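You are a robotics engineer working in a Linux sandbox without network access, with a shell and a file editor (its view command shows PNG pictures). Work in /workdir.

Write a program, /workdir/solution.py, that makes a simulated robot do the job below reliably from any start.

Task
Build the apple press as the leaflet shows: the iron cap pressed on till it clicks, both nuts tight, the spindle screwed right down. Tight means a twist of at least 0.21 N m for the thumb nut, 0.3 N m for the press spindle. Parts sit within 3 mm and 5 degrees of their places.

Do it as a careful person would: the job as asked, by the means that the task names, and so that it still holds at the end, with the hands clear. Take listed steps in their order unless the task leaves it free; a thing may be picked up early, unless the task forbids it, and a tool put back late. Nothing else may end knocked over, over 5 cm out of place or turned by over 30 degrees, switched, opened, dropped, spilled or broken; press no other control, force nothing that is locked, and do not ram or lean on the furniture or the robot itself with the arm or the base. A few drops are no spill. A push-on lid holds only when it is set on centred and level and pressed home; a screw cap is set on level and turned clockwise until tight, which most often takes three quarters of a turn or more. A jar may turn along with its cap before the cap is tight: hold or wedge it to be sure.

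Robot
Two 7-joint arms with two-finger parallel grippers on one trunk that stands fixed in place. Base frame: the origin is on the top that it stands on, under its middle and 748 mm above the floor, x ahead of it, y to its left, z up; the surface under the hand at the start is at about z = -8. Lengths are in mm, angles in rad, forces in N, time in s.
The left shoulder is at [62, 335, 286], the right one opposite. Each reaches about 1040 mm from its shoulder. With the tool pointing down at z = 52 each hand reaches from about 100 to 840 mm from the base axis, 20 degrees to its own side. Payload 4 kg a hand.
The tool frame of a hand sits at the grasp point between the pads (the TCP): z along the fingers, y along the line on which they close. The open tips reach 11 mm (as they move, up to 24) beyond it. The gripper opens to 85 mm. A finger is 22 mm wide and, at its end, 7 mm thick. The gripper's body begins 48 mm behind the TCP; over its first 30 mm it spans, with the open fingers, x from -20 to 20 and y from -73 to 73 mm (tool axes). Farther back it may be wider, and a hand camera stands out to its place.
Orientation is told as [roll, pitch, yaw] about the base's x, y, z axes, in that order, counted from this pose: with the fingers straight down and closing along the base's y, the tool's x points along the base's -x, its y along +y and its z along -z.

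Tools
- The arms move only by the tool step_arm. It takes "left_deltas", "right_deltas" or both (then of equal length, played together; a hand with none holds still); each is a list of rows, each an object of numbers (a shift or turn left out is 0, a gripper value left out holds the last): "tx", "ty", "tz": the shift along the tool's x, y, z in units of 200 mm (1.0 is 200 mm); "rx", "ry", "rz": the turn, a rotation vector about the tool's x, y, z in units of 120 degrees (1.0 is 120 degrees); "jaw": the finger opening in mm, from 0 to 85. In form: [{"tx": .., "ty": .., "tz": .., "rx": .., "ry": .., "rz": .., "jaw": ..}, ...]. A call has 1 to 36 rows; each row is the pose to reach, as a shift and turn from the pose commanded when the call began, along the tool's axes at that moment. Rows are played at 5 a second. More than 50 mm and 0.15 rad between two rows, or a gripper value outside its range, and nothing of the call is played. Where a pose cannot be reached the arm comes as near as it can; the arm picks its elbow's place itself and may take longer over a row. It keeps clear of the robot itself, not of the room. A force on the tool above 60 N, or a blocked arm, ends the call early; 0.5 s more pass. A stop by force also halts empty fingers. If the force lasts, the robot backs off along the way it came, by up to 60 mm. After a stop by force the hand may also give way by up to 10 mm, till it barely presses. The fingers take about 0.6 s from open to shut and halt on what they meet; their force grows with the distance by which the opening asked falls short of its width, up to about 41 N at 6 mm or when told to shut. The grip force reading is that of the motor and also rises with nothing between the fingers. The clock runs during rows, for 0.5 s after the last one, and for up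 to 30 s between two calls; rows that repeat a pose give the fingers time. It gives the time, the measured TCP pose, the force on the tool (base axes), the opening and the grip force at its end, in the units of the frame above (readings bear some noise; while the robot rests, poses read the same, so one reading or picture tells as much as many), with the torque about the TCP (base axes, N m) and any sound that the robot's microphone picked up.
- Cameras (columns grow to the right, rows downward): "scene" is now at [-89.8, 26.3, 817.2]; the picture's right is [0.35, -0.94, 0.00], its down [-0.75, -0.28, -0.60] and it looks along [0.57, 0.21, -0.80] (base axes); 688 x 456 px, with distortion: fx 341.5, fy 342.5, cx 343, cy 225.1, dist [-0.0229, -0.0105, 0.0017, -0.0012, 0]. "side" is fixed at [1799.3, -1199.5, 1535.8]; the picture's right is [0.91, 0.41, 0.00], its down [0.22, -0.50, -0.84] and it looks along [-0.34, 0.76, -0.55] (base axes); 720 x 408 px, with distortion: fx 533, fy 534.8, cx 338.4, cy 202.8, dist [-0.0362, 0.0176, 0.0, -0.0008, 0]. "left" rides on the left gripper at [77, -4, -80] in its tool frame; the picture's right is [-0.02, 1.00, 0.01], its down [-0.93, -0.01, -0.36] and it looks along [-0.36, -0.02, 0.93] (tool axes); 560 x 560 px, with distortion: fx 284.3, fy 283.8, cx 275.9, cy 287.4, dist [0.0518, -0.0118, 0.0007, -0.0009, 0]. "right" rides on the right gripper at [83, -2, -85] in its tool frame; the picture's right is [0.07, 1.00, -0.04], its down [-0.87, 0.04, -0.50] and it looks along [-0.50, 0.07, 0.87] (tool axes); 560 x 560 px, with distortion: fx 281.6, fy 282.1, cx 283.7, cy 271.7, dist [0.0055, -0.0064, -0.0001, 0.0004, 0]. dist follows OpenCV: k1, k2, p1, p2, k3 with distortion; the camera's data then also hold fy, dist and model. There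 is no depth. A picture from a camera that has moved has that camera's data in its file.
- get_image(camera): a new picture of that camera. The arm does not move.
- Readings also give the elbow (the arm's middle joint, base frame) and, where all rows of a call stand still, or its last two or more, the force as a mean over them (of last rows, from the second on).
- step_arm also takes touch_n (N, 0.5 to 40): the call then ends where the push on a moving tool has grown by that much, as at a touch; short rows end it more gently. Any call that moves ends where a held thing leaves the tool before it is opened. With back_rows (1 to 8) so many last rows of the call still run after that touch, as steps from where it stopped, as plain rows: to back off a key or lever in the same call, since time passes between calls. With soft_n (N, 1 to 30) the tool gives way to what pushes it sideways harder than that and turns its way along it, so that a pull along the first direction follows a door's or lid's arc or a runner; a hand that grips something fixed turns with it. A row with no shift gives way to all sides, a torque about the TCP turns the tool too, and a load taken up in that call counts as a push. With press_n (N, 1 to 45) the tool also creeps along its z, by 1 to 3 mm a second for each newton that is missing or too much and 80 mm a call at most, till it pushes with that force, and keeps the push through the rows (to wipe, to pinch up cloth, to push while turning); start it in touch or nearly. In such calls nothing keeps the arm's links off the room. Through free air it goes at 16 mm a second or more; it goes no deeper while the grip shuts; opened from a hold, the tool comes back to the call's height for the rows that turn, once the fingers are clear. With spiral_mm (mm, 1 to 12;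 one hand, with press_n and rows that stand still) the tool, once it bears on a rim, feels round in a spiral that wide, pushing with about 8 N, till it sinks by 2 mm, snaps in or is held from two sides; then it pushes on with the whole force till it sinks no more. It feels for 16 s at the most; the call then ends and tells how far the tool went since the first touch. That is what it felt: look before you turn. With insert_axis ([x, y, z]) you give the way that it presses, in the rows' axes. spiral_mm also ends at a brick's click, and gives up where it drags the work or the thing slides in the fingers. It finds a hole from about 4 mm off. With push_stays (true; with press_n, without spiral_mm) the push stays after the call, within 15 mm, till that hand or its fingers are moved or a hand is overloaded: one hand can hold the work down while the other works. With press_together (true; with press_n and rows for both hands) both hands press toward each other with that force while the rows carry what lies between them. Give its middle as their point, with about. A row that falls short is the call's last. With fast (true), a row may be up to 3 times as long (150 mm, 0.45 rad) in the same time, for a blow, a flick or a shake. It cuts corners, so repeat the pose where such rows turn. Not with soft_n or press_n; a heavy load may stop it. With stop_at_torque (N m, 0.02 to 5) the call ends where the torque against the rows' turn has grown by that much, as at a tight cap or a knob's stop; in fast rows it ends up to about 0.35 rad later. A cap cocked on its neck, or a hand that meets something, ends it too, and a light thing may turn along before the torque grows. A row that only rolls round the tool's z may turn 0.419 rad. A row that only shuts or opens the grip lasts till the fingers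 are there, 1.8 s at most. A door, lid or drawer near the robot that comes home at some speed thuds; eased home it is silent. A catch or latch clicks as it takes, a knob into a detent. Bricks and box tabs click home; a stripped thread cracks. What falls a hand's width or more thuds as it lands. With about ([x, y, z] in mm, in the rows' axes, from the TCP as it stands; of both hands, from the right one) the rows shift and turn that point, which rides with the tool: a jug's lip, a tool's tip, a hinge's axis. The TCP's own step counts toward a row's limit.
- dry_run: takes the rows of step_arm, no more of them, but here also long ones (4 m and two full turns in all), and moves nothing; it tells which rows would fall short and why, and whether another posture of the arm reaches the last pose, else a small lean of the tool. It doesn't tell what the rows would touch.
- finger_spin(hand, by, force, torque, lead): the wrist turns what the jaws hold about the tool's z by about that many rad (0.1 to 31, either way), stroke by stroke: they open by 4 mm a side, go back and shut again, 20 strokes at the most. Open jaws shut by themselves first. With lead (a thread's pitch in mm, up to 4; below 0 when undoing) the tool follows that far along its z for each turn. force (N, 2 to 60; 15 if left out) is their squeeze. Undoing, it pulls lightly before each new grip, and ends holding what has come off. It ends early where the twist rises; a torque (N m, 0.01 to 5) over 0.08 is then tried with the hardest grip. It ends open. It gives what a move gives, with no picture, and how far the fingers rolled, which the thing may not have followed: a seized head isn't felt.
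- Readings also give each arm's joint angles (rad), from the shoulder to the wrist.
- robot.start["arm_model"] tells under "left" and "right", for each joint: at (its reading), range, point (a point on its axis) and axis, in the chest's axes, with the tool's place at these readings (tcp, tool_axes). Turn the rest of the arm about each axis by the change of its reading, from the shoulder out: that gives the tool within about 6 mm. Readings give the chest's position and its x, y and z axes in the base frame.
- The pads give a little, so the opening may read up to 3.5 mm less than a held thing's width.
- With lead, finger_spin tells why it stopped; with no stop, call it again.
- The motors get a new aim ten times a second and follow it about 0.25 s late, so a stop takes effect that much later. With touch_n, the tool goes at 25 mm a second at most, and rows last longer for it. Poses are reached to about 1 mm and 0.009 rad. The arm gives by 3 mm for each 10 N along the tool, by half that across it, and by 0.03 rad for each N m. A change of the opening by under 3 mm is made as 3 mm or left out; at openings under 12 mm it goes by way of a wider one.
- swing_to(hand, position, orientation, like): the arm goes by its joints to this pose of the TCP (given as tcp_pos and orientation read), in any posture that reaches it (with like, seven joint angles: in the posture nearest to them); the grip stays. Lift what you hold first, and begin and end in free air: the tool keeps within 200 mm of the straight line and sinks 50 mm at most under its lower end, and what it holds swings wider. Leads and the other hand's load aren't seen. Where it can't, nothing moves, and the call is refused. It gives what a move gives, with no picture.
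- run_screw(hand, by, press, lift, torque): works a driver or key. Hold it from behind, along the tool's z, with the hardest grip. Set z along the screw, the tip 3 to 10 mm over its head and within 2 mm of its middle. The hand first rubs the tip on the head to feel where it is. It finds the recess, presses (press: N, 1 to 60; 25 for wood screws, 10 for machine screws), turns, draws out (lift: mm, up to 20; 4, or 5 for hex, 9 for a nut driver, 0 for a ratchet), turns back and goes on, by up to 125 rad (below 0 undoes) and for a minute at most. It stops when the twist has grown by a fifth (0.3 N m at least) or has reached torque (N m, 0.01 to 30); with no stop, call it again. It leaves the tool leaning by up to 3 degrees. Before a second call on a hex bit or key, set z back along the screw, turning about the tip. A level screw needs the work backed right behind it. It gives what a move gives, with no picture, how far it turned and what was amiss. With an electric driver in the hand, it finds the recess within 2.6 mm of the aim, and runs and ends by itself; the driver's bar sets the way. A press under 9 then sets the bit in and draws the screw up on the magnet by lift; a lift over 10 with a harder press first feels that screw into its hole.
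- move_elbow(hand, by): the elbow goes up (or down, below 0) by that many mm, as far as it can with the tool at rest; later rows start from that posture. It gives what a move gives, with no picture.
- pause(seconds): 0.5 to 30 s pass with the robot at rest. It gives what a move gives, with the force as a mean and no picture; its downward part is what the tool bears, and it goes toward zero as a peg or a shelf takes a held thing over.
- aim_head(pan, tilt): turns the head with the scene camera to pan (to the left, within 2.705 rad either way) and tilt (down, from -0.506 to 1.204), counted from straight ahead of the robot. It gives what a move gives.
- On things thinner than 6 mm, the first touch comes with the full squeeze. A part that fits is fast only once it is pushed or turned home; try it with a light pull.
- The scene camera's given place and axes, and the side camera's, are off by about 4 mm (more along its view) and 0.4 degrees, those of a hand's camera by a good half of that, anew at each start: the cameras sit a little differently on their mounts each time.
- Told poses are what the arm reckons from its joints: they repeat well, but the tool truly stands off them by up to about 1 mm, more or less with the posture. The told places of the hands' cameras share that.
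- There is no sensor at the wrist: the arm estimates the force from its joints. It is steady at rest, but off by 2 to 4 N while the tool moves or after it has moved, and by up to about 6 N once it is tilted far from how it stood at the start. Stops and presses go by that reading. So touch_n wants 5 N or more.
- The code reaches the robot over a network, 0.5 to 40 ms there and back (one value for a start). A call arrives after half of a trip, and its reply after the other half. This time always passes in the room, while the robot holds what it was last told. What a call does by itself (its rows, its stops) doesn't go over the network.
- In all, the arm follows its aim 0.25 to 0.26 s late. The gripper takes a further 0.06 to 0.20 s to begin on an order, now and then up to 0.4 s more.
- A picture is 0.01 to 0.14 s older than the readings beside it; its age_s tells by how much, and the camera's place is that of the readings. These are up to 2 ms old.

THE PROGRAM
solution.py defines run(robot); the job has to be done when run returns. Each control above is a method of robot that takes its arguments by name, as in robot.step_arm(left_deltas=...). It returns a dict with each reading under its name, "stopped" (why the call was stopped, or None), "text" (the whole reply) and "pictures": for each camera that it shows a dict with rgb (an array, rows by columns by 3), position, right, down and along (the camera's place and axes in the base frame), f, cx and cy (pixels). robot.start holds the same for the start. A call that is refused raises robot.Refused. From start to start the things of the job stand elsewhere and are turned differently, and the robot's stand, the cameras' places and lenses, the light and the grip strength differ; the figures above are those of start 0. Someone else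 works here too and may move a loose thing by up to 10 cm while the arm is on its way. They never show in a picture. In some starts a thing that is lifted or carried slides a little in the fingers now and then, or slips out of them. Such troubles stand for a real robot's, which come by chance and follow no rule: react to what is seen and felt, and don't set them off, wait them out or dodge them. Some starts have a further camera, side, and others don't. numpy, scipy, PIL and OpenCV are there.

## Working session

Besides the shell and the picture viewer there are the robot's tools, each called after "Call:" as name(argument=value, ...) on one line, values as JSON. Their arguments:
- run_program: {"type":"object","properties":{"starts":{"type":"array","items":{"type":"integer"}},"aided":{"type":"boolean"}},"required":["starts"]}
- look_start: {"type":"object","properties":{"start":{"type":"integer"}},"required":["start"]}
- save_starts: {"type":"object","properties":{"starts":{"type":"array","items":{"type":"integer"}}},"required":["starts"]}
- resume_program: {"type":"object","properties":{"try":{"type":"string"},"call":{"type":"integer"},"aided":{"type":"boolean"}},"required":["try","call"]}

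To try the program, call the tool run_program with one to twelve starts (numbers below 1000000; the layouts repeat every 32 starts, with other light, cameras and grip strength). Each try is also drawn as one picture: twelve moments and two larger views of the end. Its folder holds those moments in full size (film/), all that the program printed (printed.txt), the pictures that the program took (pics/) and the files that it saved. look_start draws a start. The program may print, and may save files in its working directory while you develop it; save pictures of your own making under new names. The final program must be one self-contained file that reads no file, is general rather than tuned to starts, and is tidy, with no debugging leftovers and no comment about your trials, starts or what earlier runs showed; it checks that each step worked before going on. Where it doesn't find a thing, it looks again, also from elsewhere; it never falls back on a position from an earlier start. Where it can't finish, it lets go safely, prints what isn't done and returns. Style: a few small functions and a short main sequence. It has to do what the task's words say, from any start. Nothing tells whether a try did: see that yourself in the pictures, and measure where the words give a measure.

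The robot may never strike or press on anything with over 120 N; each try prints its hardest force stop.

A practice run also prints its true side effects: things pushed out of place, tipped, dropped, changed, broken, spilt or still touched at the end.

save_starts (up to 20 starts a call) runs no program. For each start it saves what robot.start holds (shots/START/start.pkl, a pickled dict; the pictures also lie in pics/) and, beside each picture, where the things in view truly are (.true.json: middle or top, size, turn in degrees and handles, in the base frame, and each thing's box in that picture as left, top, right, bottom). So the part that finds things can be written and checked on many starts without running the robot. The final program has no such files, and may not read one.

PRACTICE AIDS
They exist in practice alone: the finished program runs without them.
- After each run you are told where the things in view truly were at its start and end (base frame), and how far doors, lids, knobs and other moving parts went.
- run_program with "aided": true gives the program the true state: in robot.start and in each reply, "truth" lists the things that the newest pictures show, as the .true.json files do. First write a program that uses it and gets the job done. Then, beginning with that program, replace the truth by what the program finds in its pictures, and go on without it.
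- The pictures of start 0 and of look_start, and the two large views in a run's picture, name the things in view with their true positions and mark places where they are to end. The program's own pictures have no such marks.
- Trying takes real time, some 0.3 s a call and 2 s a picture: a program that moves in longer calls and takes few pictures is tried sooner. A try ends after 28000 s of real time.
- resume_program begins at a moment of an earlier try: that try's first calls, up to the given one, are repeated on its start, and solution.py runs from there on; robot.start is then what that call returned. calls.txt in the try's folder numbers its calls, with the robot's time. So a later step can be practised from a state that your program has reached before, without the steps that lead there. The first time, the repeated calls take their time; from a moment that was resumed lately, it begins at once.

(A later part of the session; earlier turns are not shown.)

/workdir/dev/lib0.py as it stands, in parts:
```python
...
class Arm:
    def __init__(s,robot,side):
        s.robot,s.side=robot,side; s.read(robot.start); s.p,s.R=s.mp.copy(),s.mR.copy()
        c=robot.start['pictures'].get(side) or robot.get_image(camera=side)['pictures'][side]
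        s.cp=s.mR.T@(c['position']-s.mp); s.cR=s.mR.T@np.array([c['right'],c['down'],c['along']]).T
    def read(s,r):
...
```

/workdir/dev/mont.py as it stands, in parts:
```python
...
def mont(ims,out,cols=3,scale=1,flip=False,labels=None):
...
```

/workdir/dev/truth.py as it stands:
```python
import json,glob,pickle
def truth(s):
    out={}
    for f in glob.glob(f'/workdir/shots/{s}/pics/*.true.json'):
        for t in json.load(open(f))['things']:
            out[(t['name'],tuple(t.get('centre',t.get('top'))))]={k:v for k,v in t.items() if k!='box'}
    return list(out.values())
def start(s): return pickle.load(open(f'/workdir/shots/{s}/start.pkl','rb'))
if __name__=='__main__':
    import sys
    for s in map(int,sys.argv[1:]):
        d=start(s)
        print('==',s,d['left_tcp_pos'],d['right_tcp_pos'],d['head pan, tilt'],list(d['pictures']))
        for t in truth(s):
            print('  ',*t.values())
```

View /workdir/view/a.png

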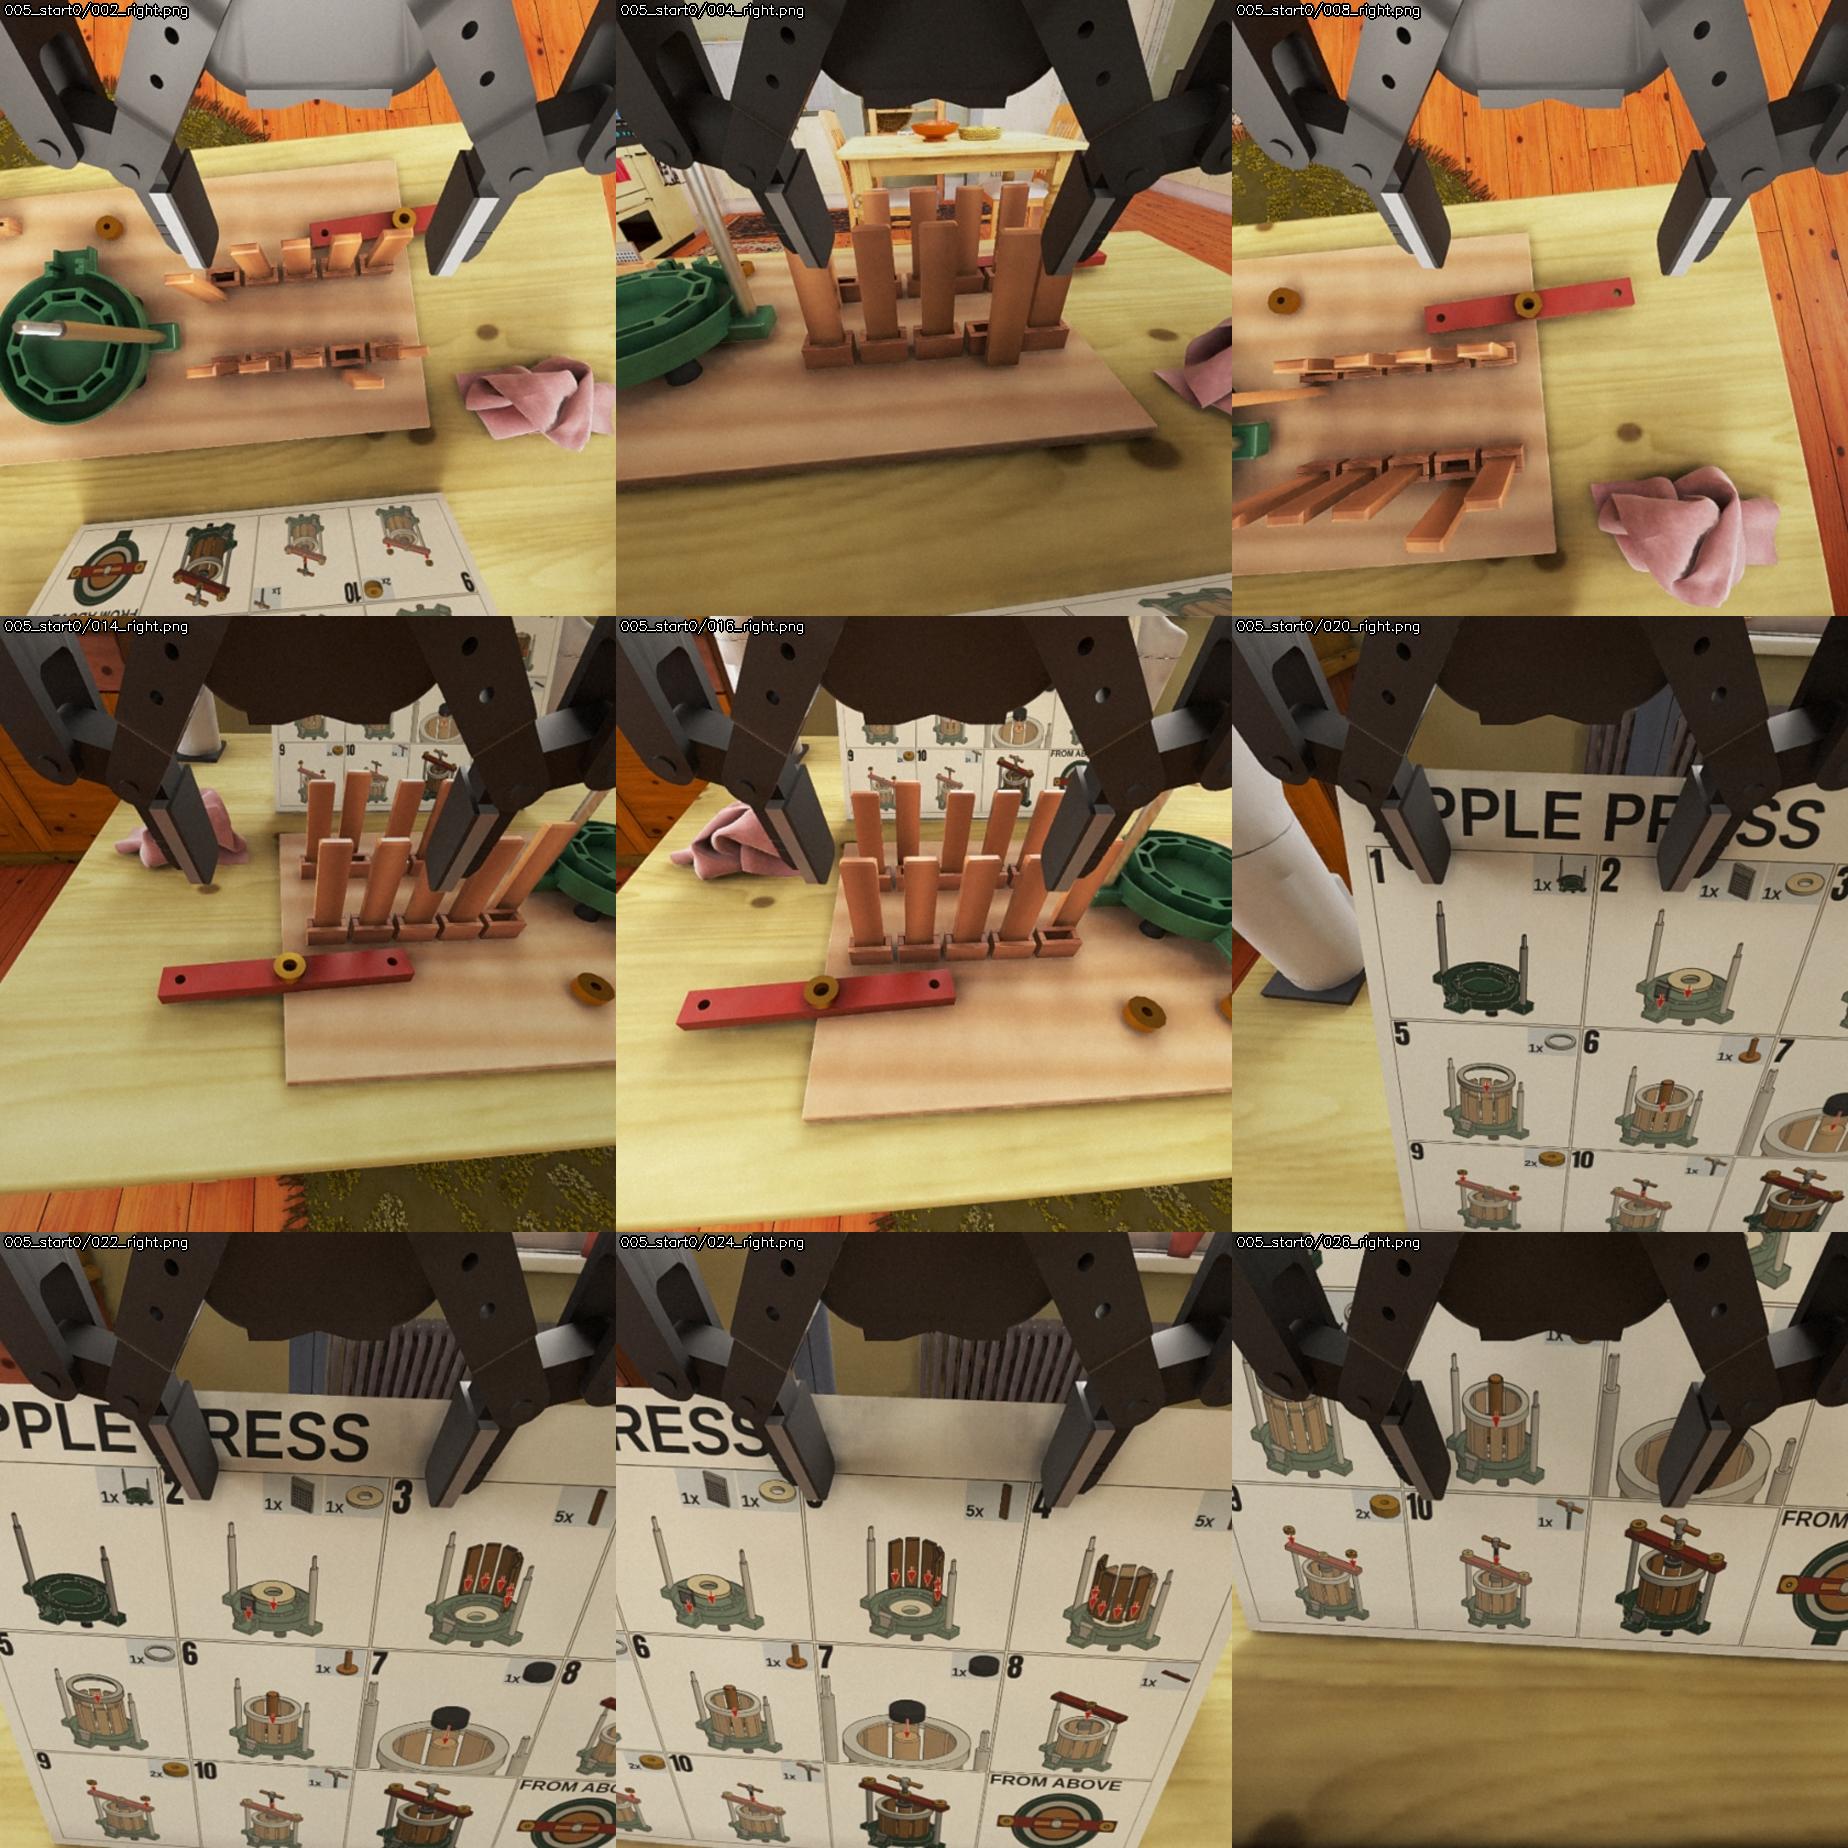

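View /workdir/view/b.png

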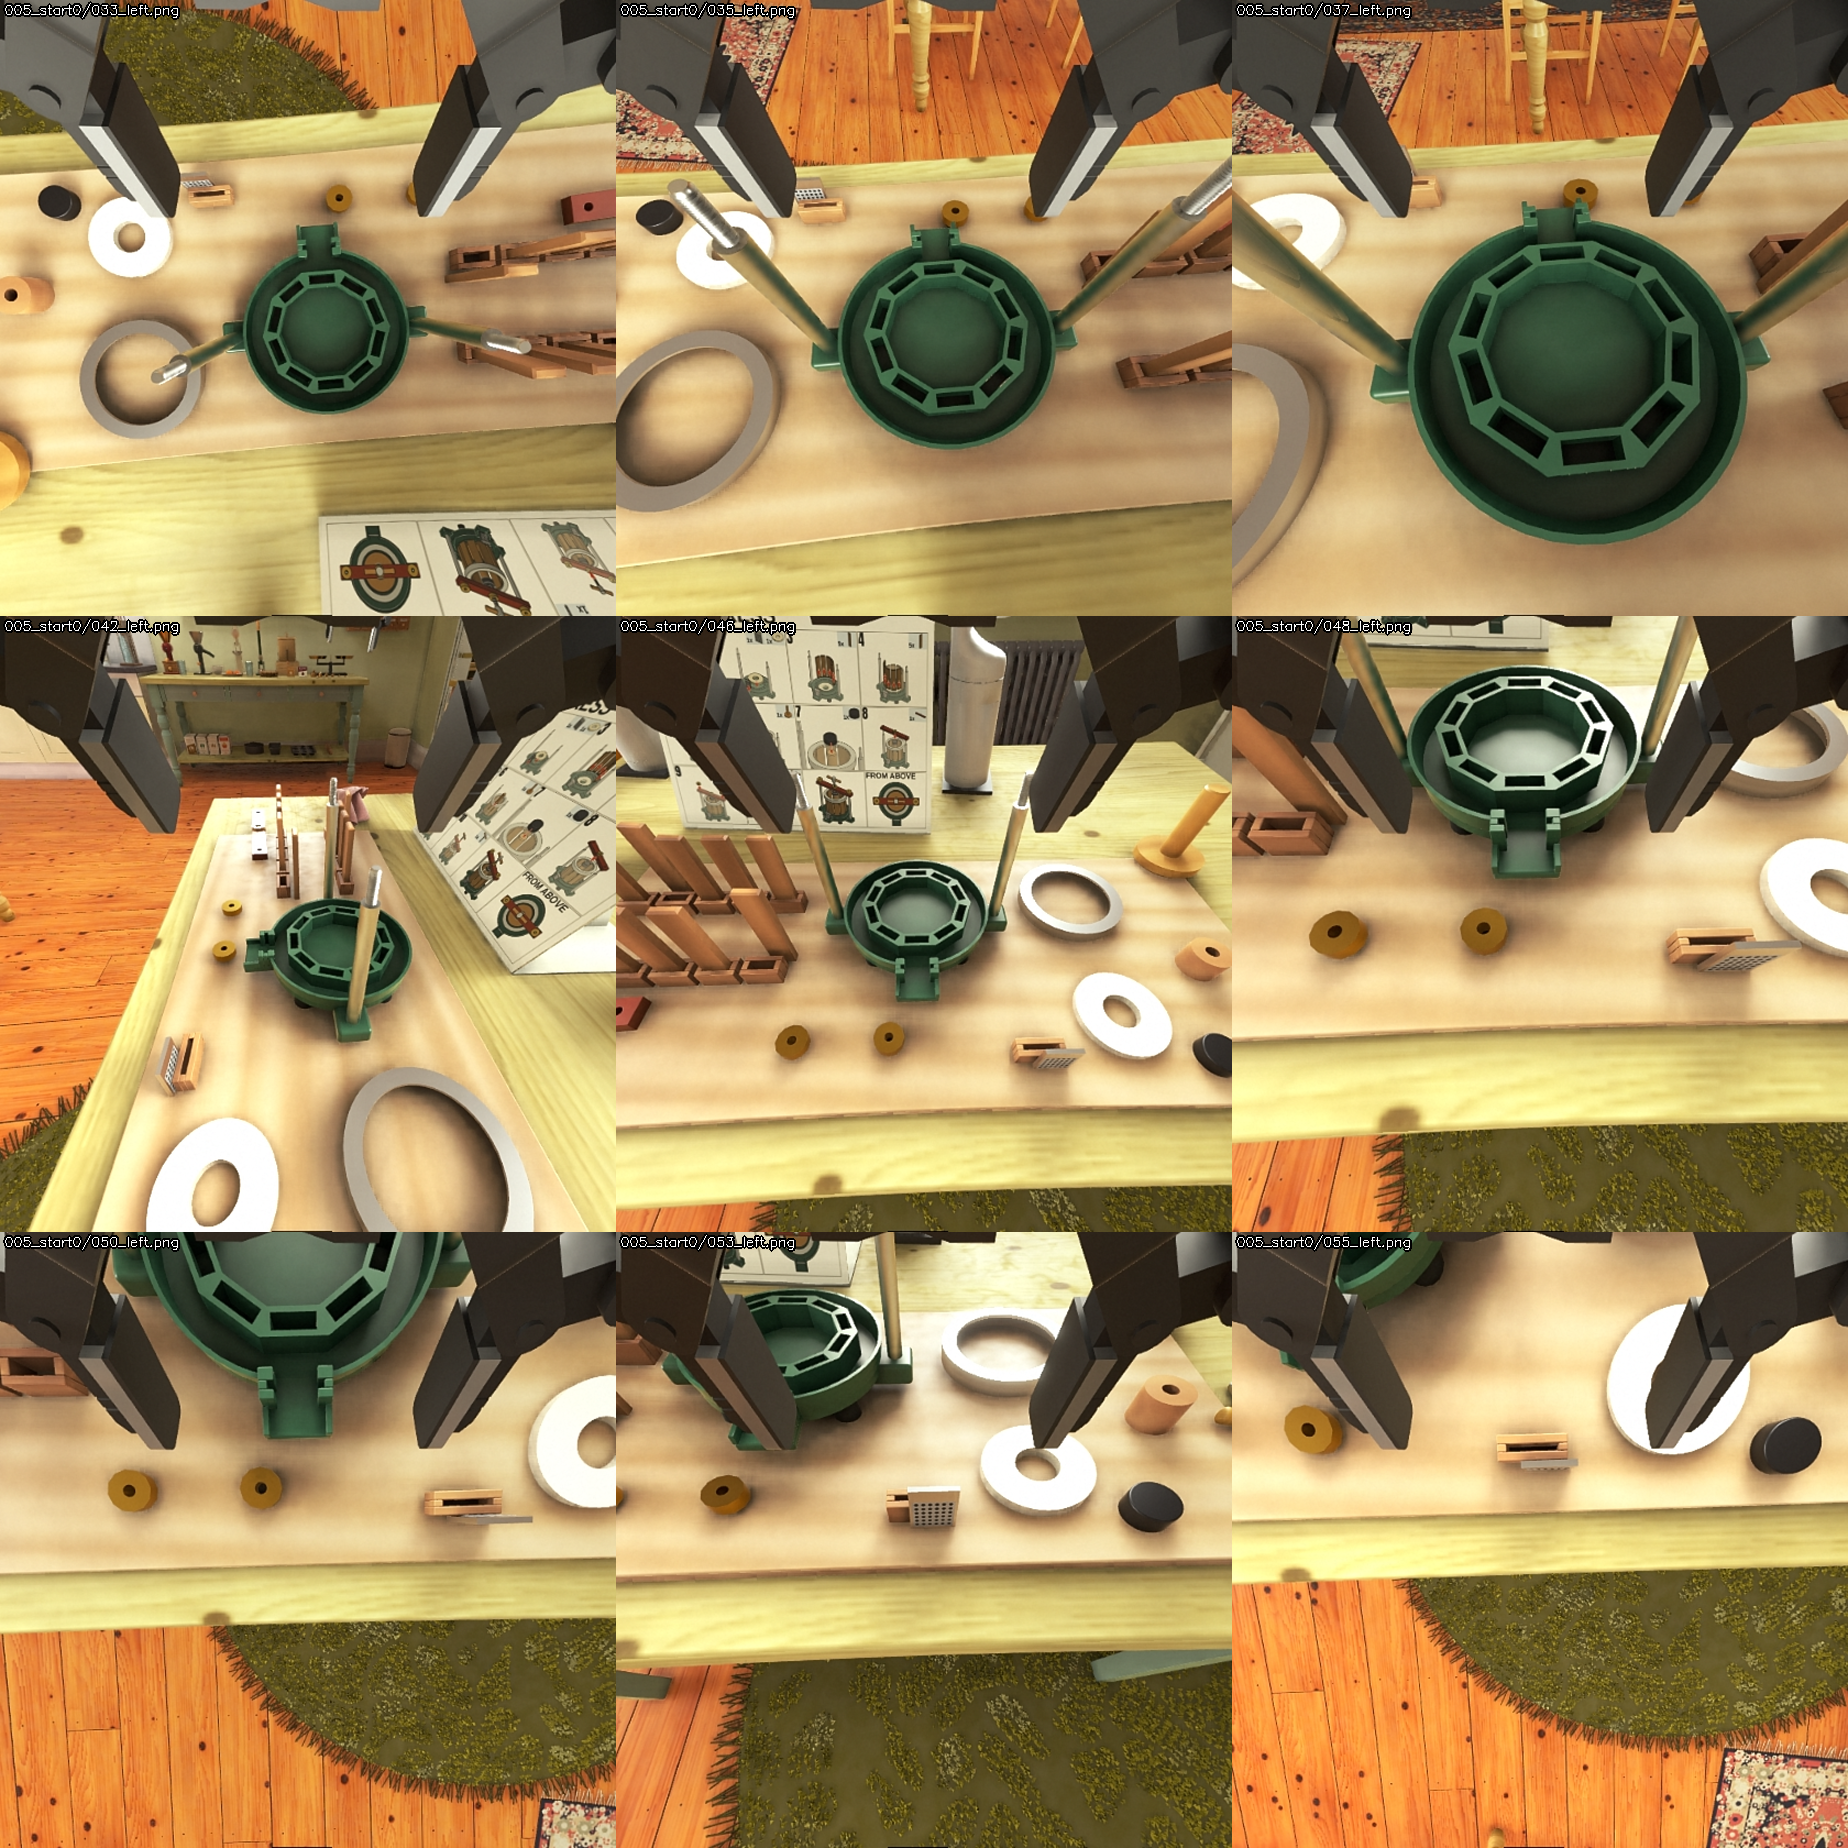

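View /workdir/view/c.png

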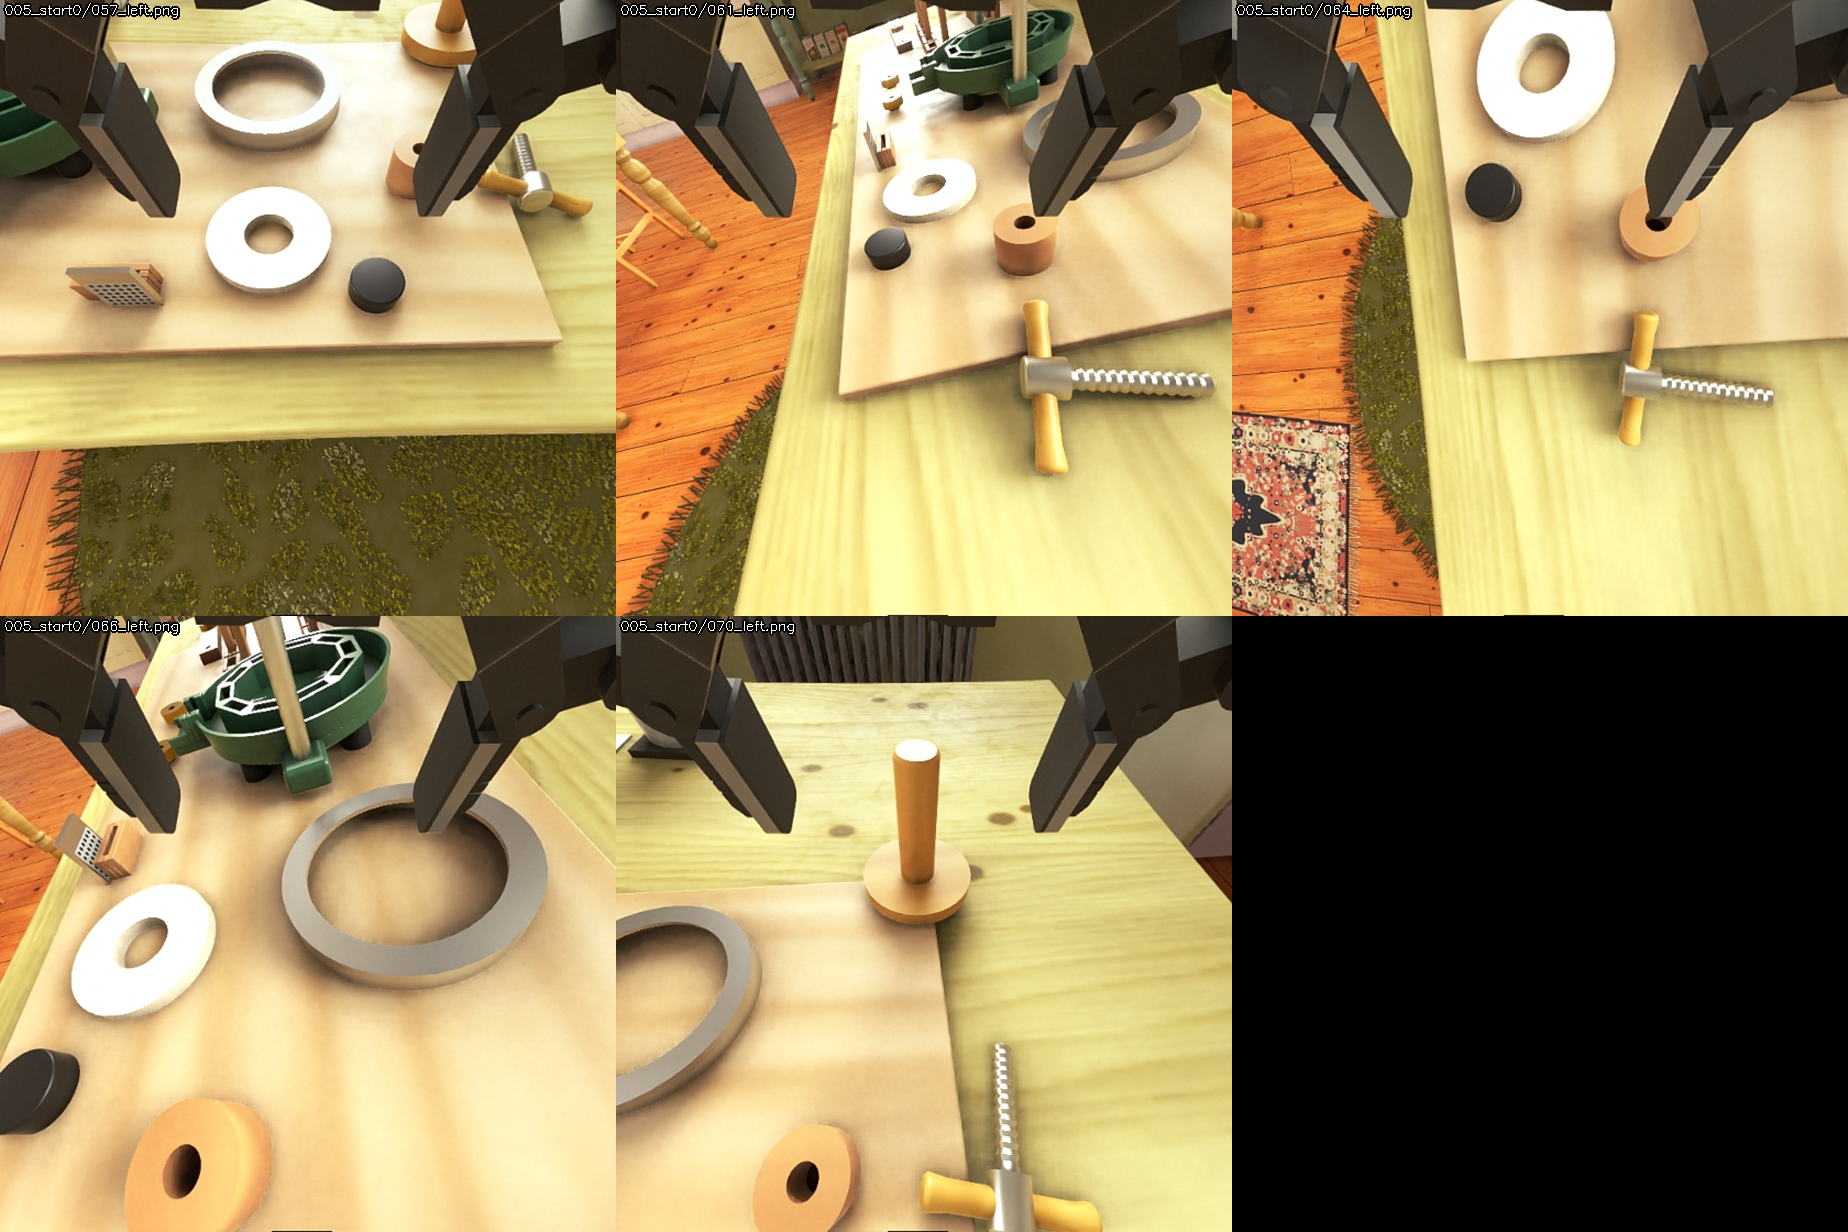

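```bash
cd /workdir; cat > dev/geo.py <<'E'
import numpy as np, cv2, json
def load(f):
    c=json.load(open(f.replace('.png','.json')))
    for k in ('position','right','down','along','dist'): c[k]=np.array(c.get(k,[0]*5),float)
    c['rgb']=cv2.imread(f)[:,:,::-1].copy(); c.setdefault('fy',c['f']); return c
def project(c,P):
    d=np.asarray(P,float)-c['position']; z=d@c['along']; x=d@c['right']/z; y=d@c['down']/z
    k1,k2,p1,p2,k3=c.get('dist',[0]*5); r=np.minimum(x*x+y*y,3); g=1+r*(k1+r*(k2+r*k3))
    return np.stack([c['cx']+c['f']*(x*g+2*p1*x*y+p2*(r+2*x*x)),c['cy']+c.get('fy',c['f'])*(y*g+p1*(r+2*y*y)+2*p2*x*y)],-1)
def ray(c,uv):
    K=np.array([[c['f'],0,c['cx']],[0,c.get('fy',c['f']),c['cy']],[0,0,1]])
    p=cv2.undistortPoints(np.array(uv,float).reshape(-1,1,2),K,c['dist']).reshape(-1,2)
    r=c['along']+p[:,:1]*c['right']+p[:,1:]*c['down']; return (r/np.linalg.norm(r,axis=1)[:,None]).reshape(np.shape(uv)[:-1]+(3,))
def plane(c,o,ex,ey,w,h,res):
    u,v=np.meshgrid((np.arange(w)-w//2)*res,(np.arange(h)-h//2)*res)
    uv=project(c,np.asarray(o,float)+u[...,None]*np.asarray(ex)+v[...,None]*np.asarray(ey)).astype(np.float32)
    return cv2.remap(c['rgb'],uv[...,0],uv[...,1],cv2.INTER_CUBIC)[:,:,::-1].copy()
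def grid(im,res,step=10,o=(0,0),sg=(1,1)):
    h,w=im.shape[:2]; ov=im.copy()
    for k in range(-60,61):
        x=int(round(w//2+(k*step-o[0])*sg[0]/res)); y=int(round(h//2+(k*step-o[1])*sg[1]/res))
        cv2.line(ov,(x,0),(x,h),(255,0,255),1); cv2.line(ov,(0,y),(w,y),(255,0,255),1)
    im=cv2.addWeighted(im,.75,ov,.25,0)
    for k in range(-60,61):
        x=int(round(w//2+(k*step-o[0])*sg[0]/res)); y=int(round(h//2+(k*step-o[1])*sg[1]/res))
        cv2.putText(im,str(k*step),(x+1,10),0,.35,(255,0,0),1); cv2.putText(im,str(k*step),(0,y-1),0,.35,(255,0,0),1)
    return im
E
python3 - <<'E'
import sys; sys.path.insert(0,'/workdir/dev')
from truth import *; from geo import *; from mont import mont
ims=[]
for s in range(32):
    T=truth(s); d=start(s)['pictures']
    st=[t for t in T if t['name']=='oak stave']
    y=np.radians(np.median([(t['yaw'])%180 for t in st])-90); c=np.mean([t['centre'] for t in st],0); c[2]-=50
    ex=np.array([np.cos(y),np.sin(y),0]); ey=np.array([-np.sin(y),np.cos(y),0])
    ims.append(np.hstack([plane(d[k],c+ey*520+ex*20,-ey,-ex,240,230,1.9) for k in ('left','scene')]))
mont(ims,'/workdir/view/a.png',4,1,labels=[str(i) for i in range(32)])
E
```

```text
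(no output)
```

View /workdir/view/a.png

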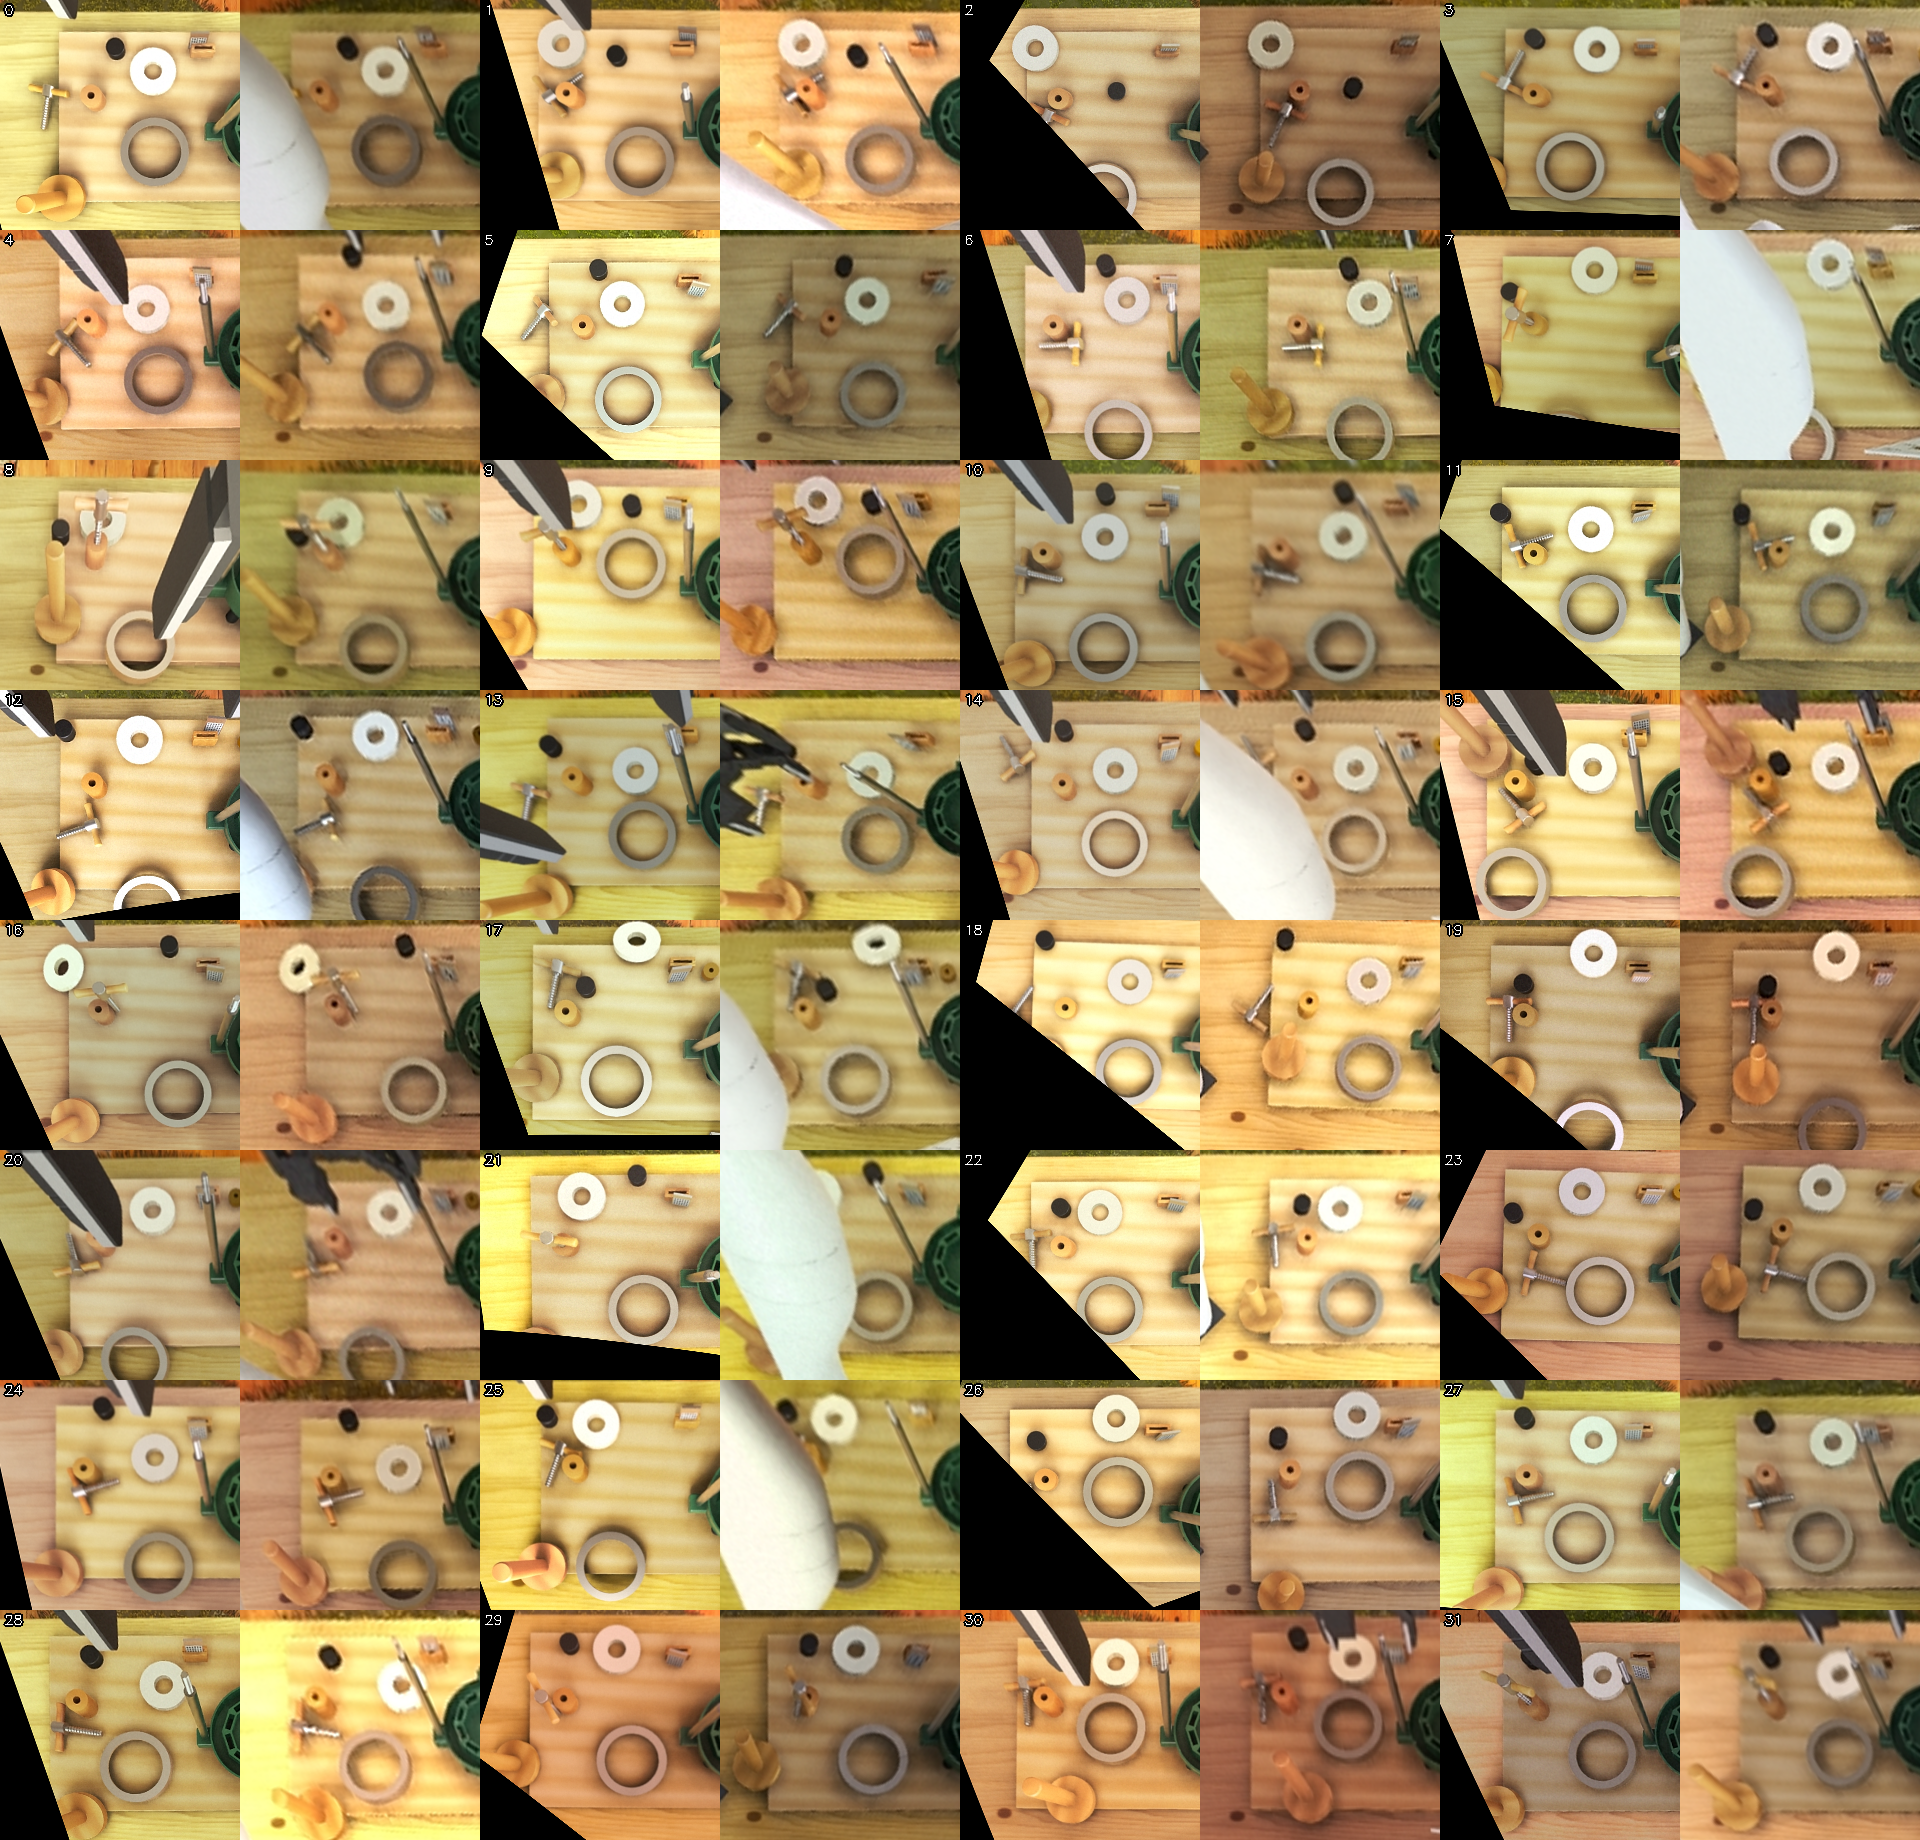

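```bash
cd /workdir; cat >> dev/geo.py <<'E'
def tri(obs):
    A=np.zeros((3,3)); b=np.zeros(3)
    for c,uv in obs:
        r=ray(c,uv); M=np.eye(3)-np.outer(r,r); A+=M; b+=M@c['position']
    return np.linalg.solve(A,b)
E
cat > dev/meas1.py <<'E'
import sys; sys.path.insert(0,'/workdir/dev')
from geo import *; from mont import mont
from scipy.spatial.transform import Rotation as Rot
from scipy.optimize import least_squares
import pickle
V={n:load(f'/workdir/runs/005_start0/pics/{n:03d}_left.png') for n in (0,33,35,37,42,46,48,50,53,57,61,64,66,70)}
def m(x,y): return (559-(x%616)/1.1,559-(y%616)/1.1)
a=tri([(V[37],m(1592,451)),(V[48],m(1524,681)),(V[33],m(329,385))]); b=tri([(V[37],m(1560,251)),(V[48],m(1525,781)),(V[50],m(292,1321))])
print(a,b,(a+b)/2,np.linalg.norm(a-b)/2)
def corr(c,e):
    R=np.c_[c['right'],c['down'],c['along']]; d=dict(c); d['position']=c['position']+R@e[:3]
    R=R@Rot.from_rotvec(e[3:6]/100).as_matrix(); d['right'],d['down'],d['along']=R.T; d['f']=c['f']*(1+e[6]/100); d['fy']=c['fy']*(1+e[6]/100); return d
def seg(a,b,n):
    t=np.linspace(.15,.85,n)[:,None]; a=np.array(a,float); b=np.array(b,float); return np.c_[a+(b-a)*t,np.tile((b-a)/np.linalg.norm(b-a),(n,1))]
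def model(p):
    x,y,z,yaw,ri,r1,r2,ro,w=p[:9]; E=[]; t=np.tan(np.pi/10)
    e=np.vstack([seg([ri,-ri*t,0],[ri,ri*t,0],6),seg([ro,-ro*t,0],[ro,ro*t,0],6),seg([r1,-w,0],[r1,w,0],6),seg([r2,-w,0],[r2,w,0],6),seg([r1,w,0],[r2,w,0],3),seg([r1,-w,0],[r2,-w,0],3)])
    for k in range(10):
        R=Rot.from_euler('z',yaw/100+k*np.pi/5).as_matrix(); E.append(np.c_[e[:,:3]@R.T+[x,y,z],e[:,3:]@R.T])
    return np.vstack(E)
def match(c,E,r):
    uv=project(c,E[:,:3]); t=project(c,E[:,:3]+E[:,3:]*.2)-uv; t/=np.linalg.norm(t,axis=1)[:,None]; n=t[:,::-1]*[1,-1]
    s=np.arange(-r-.5,r+.51,.25); q=(uv[:,None]+n[:,None]*s[:,None]).astype(np.float32)
    pr=cv2.remap(cv2.GaussianBlur(c['rgb'].astype(np.float32),(0,0),.6),q[...,0],q[...,1],cv2.INTER_CUBIC)
    g=np.linalg.norm(pr[:,4:]-pr[:,:-4],axis=2); s=s[2:-2]
    pk=np.zeros_like(g); pk[:,1:-1]=(g[:,1:-1]>=g[:,2:])&(g[:,1:-1]>=g[:,:-2])
    k=np.argmax(np.sqrt(g)*pk*np.exp(-(s/r)**2*1.5),1); ok=(g[np.arange(len(k)),k]>4)&(k>0)&(uv.min(1)>5)&(uv.max(1)<555)&(uv[:,1]<365)
    return ok,uv+n*s[k][:,None],n
if __name__=='__main__':
    p=np.r_[(a+b)/2,100*np.arctan2(*(b-a)[1::-1]),44,47,57,60,13.3,np.zeros(7)]
    use=[0,33,35,37,42,46,48,50,53]
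    for r in (4,3,3,2,2,1.5,1.5):
        M={n:match(corr(V[n],p[9:]),model(p),r) for n in use}
        def res(p):
            E=model(p); return np.concatenate([(((project(corr(V[n],p[9:]),E[:,:3])-q)*nn).sum(1))[ok] for n,(ok,q,nn) in M.items()]+[p[9:]*[.1,.1,.1,.5,.5,.5,.5]])
        s=least_squares(res,p,loss='cauchy',f_scale=r/4); p=s.x; print(p.round(2),np.median(abs(s.fun)).round(3))
    E=model(p)
    for n,(ok,q,nn) in M.items():
        s=least_squares(lambda d:(((project(corr(V[n],p[9:]),E[:,:3]+d)-q)*nn).sum(1))[ok],np.zeros(3),loss='cauchy',f_scale=.4); print(n,ok.sum(),s.x.round(2),np.median(abs(s.fun)).round(3))
    W={n:corr(V[n],p[9:]) for n in V}; pickle.dump((W,p),open('/workdir/dev/v0.pkl','wb'))
E
python3 dev/meas1.py
```

```text
[419.597444   257.46160716  46.01249066] [528.4767406  267.90024789  46.07211084] [474.0370923  262.68092753  46.04230075] 54.68928141122836
[ 4.7525e+02  2.6225e+02  4.9590e+01  9.3400e+00  4.4770e+01  4.7670e+01
  5.7260e+01  6.0240e+01  1.2890e+01  1.5800e+00  1.9800e+00 -1.6500e+00
 -2.8000e-01 -1.0000e-02 -2.7000e-01 -6.0000e-02] 0.319
[ 4.7551e+02  2.6217e+02  5.0140e+01  9.3200e+00  4.4490e+01  4.7750e+01
  5.6950e+01  6.0210e+01  1.2830e+01  1.6200e+00  2.0300e+00 -9.7000e-01
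 -4.2000e-01  5.0000e-02 -4.3000e-01 -5.0000e-02] 0.137
[ 4.7554e+02  2.6219e+02  5.0170e+01  9.3400e+00  4.4440e+01  4.7710e+01
  5.6910e+01  6.0160e+01  1.2820e+01  1.6700e+00  2.0500e+00 -8.9000e-01
 -4.2000e-01  3.0000e-02 -4.6000e-01 -2.0000e-02] 0.067
[ 4.7553e+02  2.6218e+02  5.0150e+01  9.3500e+00  4.4450e+01  4.7720e+01
  5.6930e+01  6.0190e+01  1.2840e+01  1.6400e+00  2.0500e+00 -9.3000e-01
 -4.2000e-01  5.0000e-02 -4.7000e-01 -3.0000e-02] 0.024
[ 4.7556e+02  2.6220e+02  5.0170e+01  9.3600e+00  4.4440e+01  4.7700e+01
  5.6900e+01  6.0160e+01  1.2820e+01  1.6800e+00  2.0700e+00 -8.8000e-01
 -4.1000e-01  4.0000e-02 -4.8000e-01 -1.0000e-02] 0.221
[ 4.7552e+02  2.6219e+02  5.0090e+01  9.3300e+00  4.4460e+01  4.7720e+01
  5.6920e+01  6.0170e+01  1.2830e+01  1.6500e+00  1.9800e+00 -8.6000e-01
 -4.3000e-01  4.0000e-02 -4.5000e-01 -2.0000e-02] 0.03
[ 4.7554e+02  2.6220e+02  5.0120e+01  9.3500e+00  4.4450e+01  4.7720e+01
  5.6910e+01  6.0170e+01  1.2830e+01  1.6700e+00  2.0200e+00 -8.6000e-01
 -4.2000e-01  4.0000e-02 -4.6000e-01 -2.0000e-02] 0.02
0 297 [-0.04 -0.05 -0.02] 0.055
33 300 [ 0.06  0.13 -0.16] 0.118
35 300 [-0.09  0.04  0.03] 0.091
37 300 [ 0.02 -0.02  0.01] 0.056
42 282 [-0.17 -0.19  0.2 ] 0.139
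46 300 [0.24 0.04 0.01] 0.117
48 0 [0. 0. 0.] nan
50 0 [0. 0. 0.] nan
53 0 [0. 0. 0.] nan
numpy/_core/fromnumeric.py:3860: RuntimeWarning: Mean of empty slice.
  return _methods._mean(a, axis=axis, dtype=dtype,
numpy/_core/_methods.py:144: RuntimeWarning: invalid value encountered in scalar divide
  ret = ret.dtype.type(ret / rcount)
```

```bash
cd /workdir; sed -i 's/&(uv\[:,1\]<365)/\&((uv[:,1]<360)|(abs(uv[:,0]-290)<105))/' dev/meas1.py; sed -i '1a import numpy as np; np.set_printoptions(suppress=True,linewidth=170,precision=2)' dev/meas1.py; python3 dev/meas1.py | tail -10; cat > dev/meas2.py <<'E'
from meas1 import *
W,p=pickle.load(open('/workdir/dev/v0.pkl','rb'))
O=np.array([p[0],p[1],4.0]); RB=Rot.from_euler('z',p[3]/100).as_matrix()
def loc(P): return RB.T@(P-O)
def T(*obs): return loc(tri([(W[n],m(x,y)) for n,x,y in obs]))
if __name__=='__main__':
    print('postL top',T((33,157,377),(35,680,186),(46,1027,772),(42,375,870)))
    print('postR top',T((33,525,349),(46,799,773),(42,333,779)))
    print('postL shoulder',T((33,180,366),(35,725,238),(46,1020,804),(42,373,905)))
    print('nut1',T((33,339,198),(48,1484,928),(50,261,1488),(53,724,1493)))
    print('nut2',T((46,790,1042),(48,1335,932),(50,129,1490)))
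    print('stand',T((53,1171,1389),(33,10,295)))
    ims=[]
    for n,z in ((50,46),(48,46),(37,46),(42,46)):
        ims.append(grid(np.clip(plane(W[n],O+RB@[85,0,z],-RB[:,1],-RB[:,0],560,560,.125)*1.6,0,255).astype(np.uint8),.125,5,(0,85),(-1,-1)))
    for n in (46,48):
        ims.append(grid(plane(W[n],O+RB@[0,60,100],-RB[:,1],-RB[:,2],560,560,.42),.42,10,(60,100),(-1,-1)))
    mont(ims,'/workdir/view/a.png',3,1)
E
cd dev; python3 meas2.py
```

```text
[475.47 262.2   50.22   9.19  44.48  47.74  56.92  60.18  12.81   1.62   2.01  -1.02  -0.43   0.04  -0.38   0.01] 0.236
0 296 [-0.12 -0.03 -0.09] 0.119
33 300 [ 0.11  0.13 -0.29] 0.106
35 300 [-0.05  0.01 -0.05] 0.083
37 300 [ 0.03 -0.04 -0.06] 0.084
42 283 [-0.12 -0.21  0.08] 0.131
46 300 [ 0.22  0.05 -0.12] 0.103
48 300 [-0.04  0.12  0.16] 0.088
50 127 [ 0.22 -0.2   0.21] 0.113
53 129 [0.51 0.22 0.14] 0.075
[419.6  257.46  46.01] [528.48 267.9   46.07] [474.04 262.68  46.04] 54.68928141122836
postL top [ -0.18  92.57 195.32]
postR top [ -0.23 -90.08 196.6 ]
postL shoulder [ -0.87  93.74 168.02]
nut1 [141.05 -27.62  10.73]
nut2 [ 140.7  -118.96    9.79]
stand [ 62.81 315.8   28.67]
```

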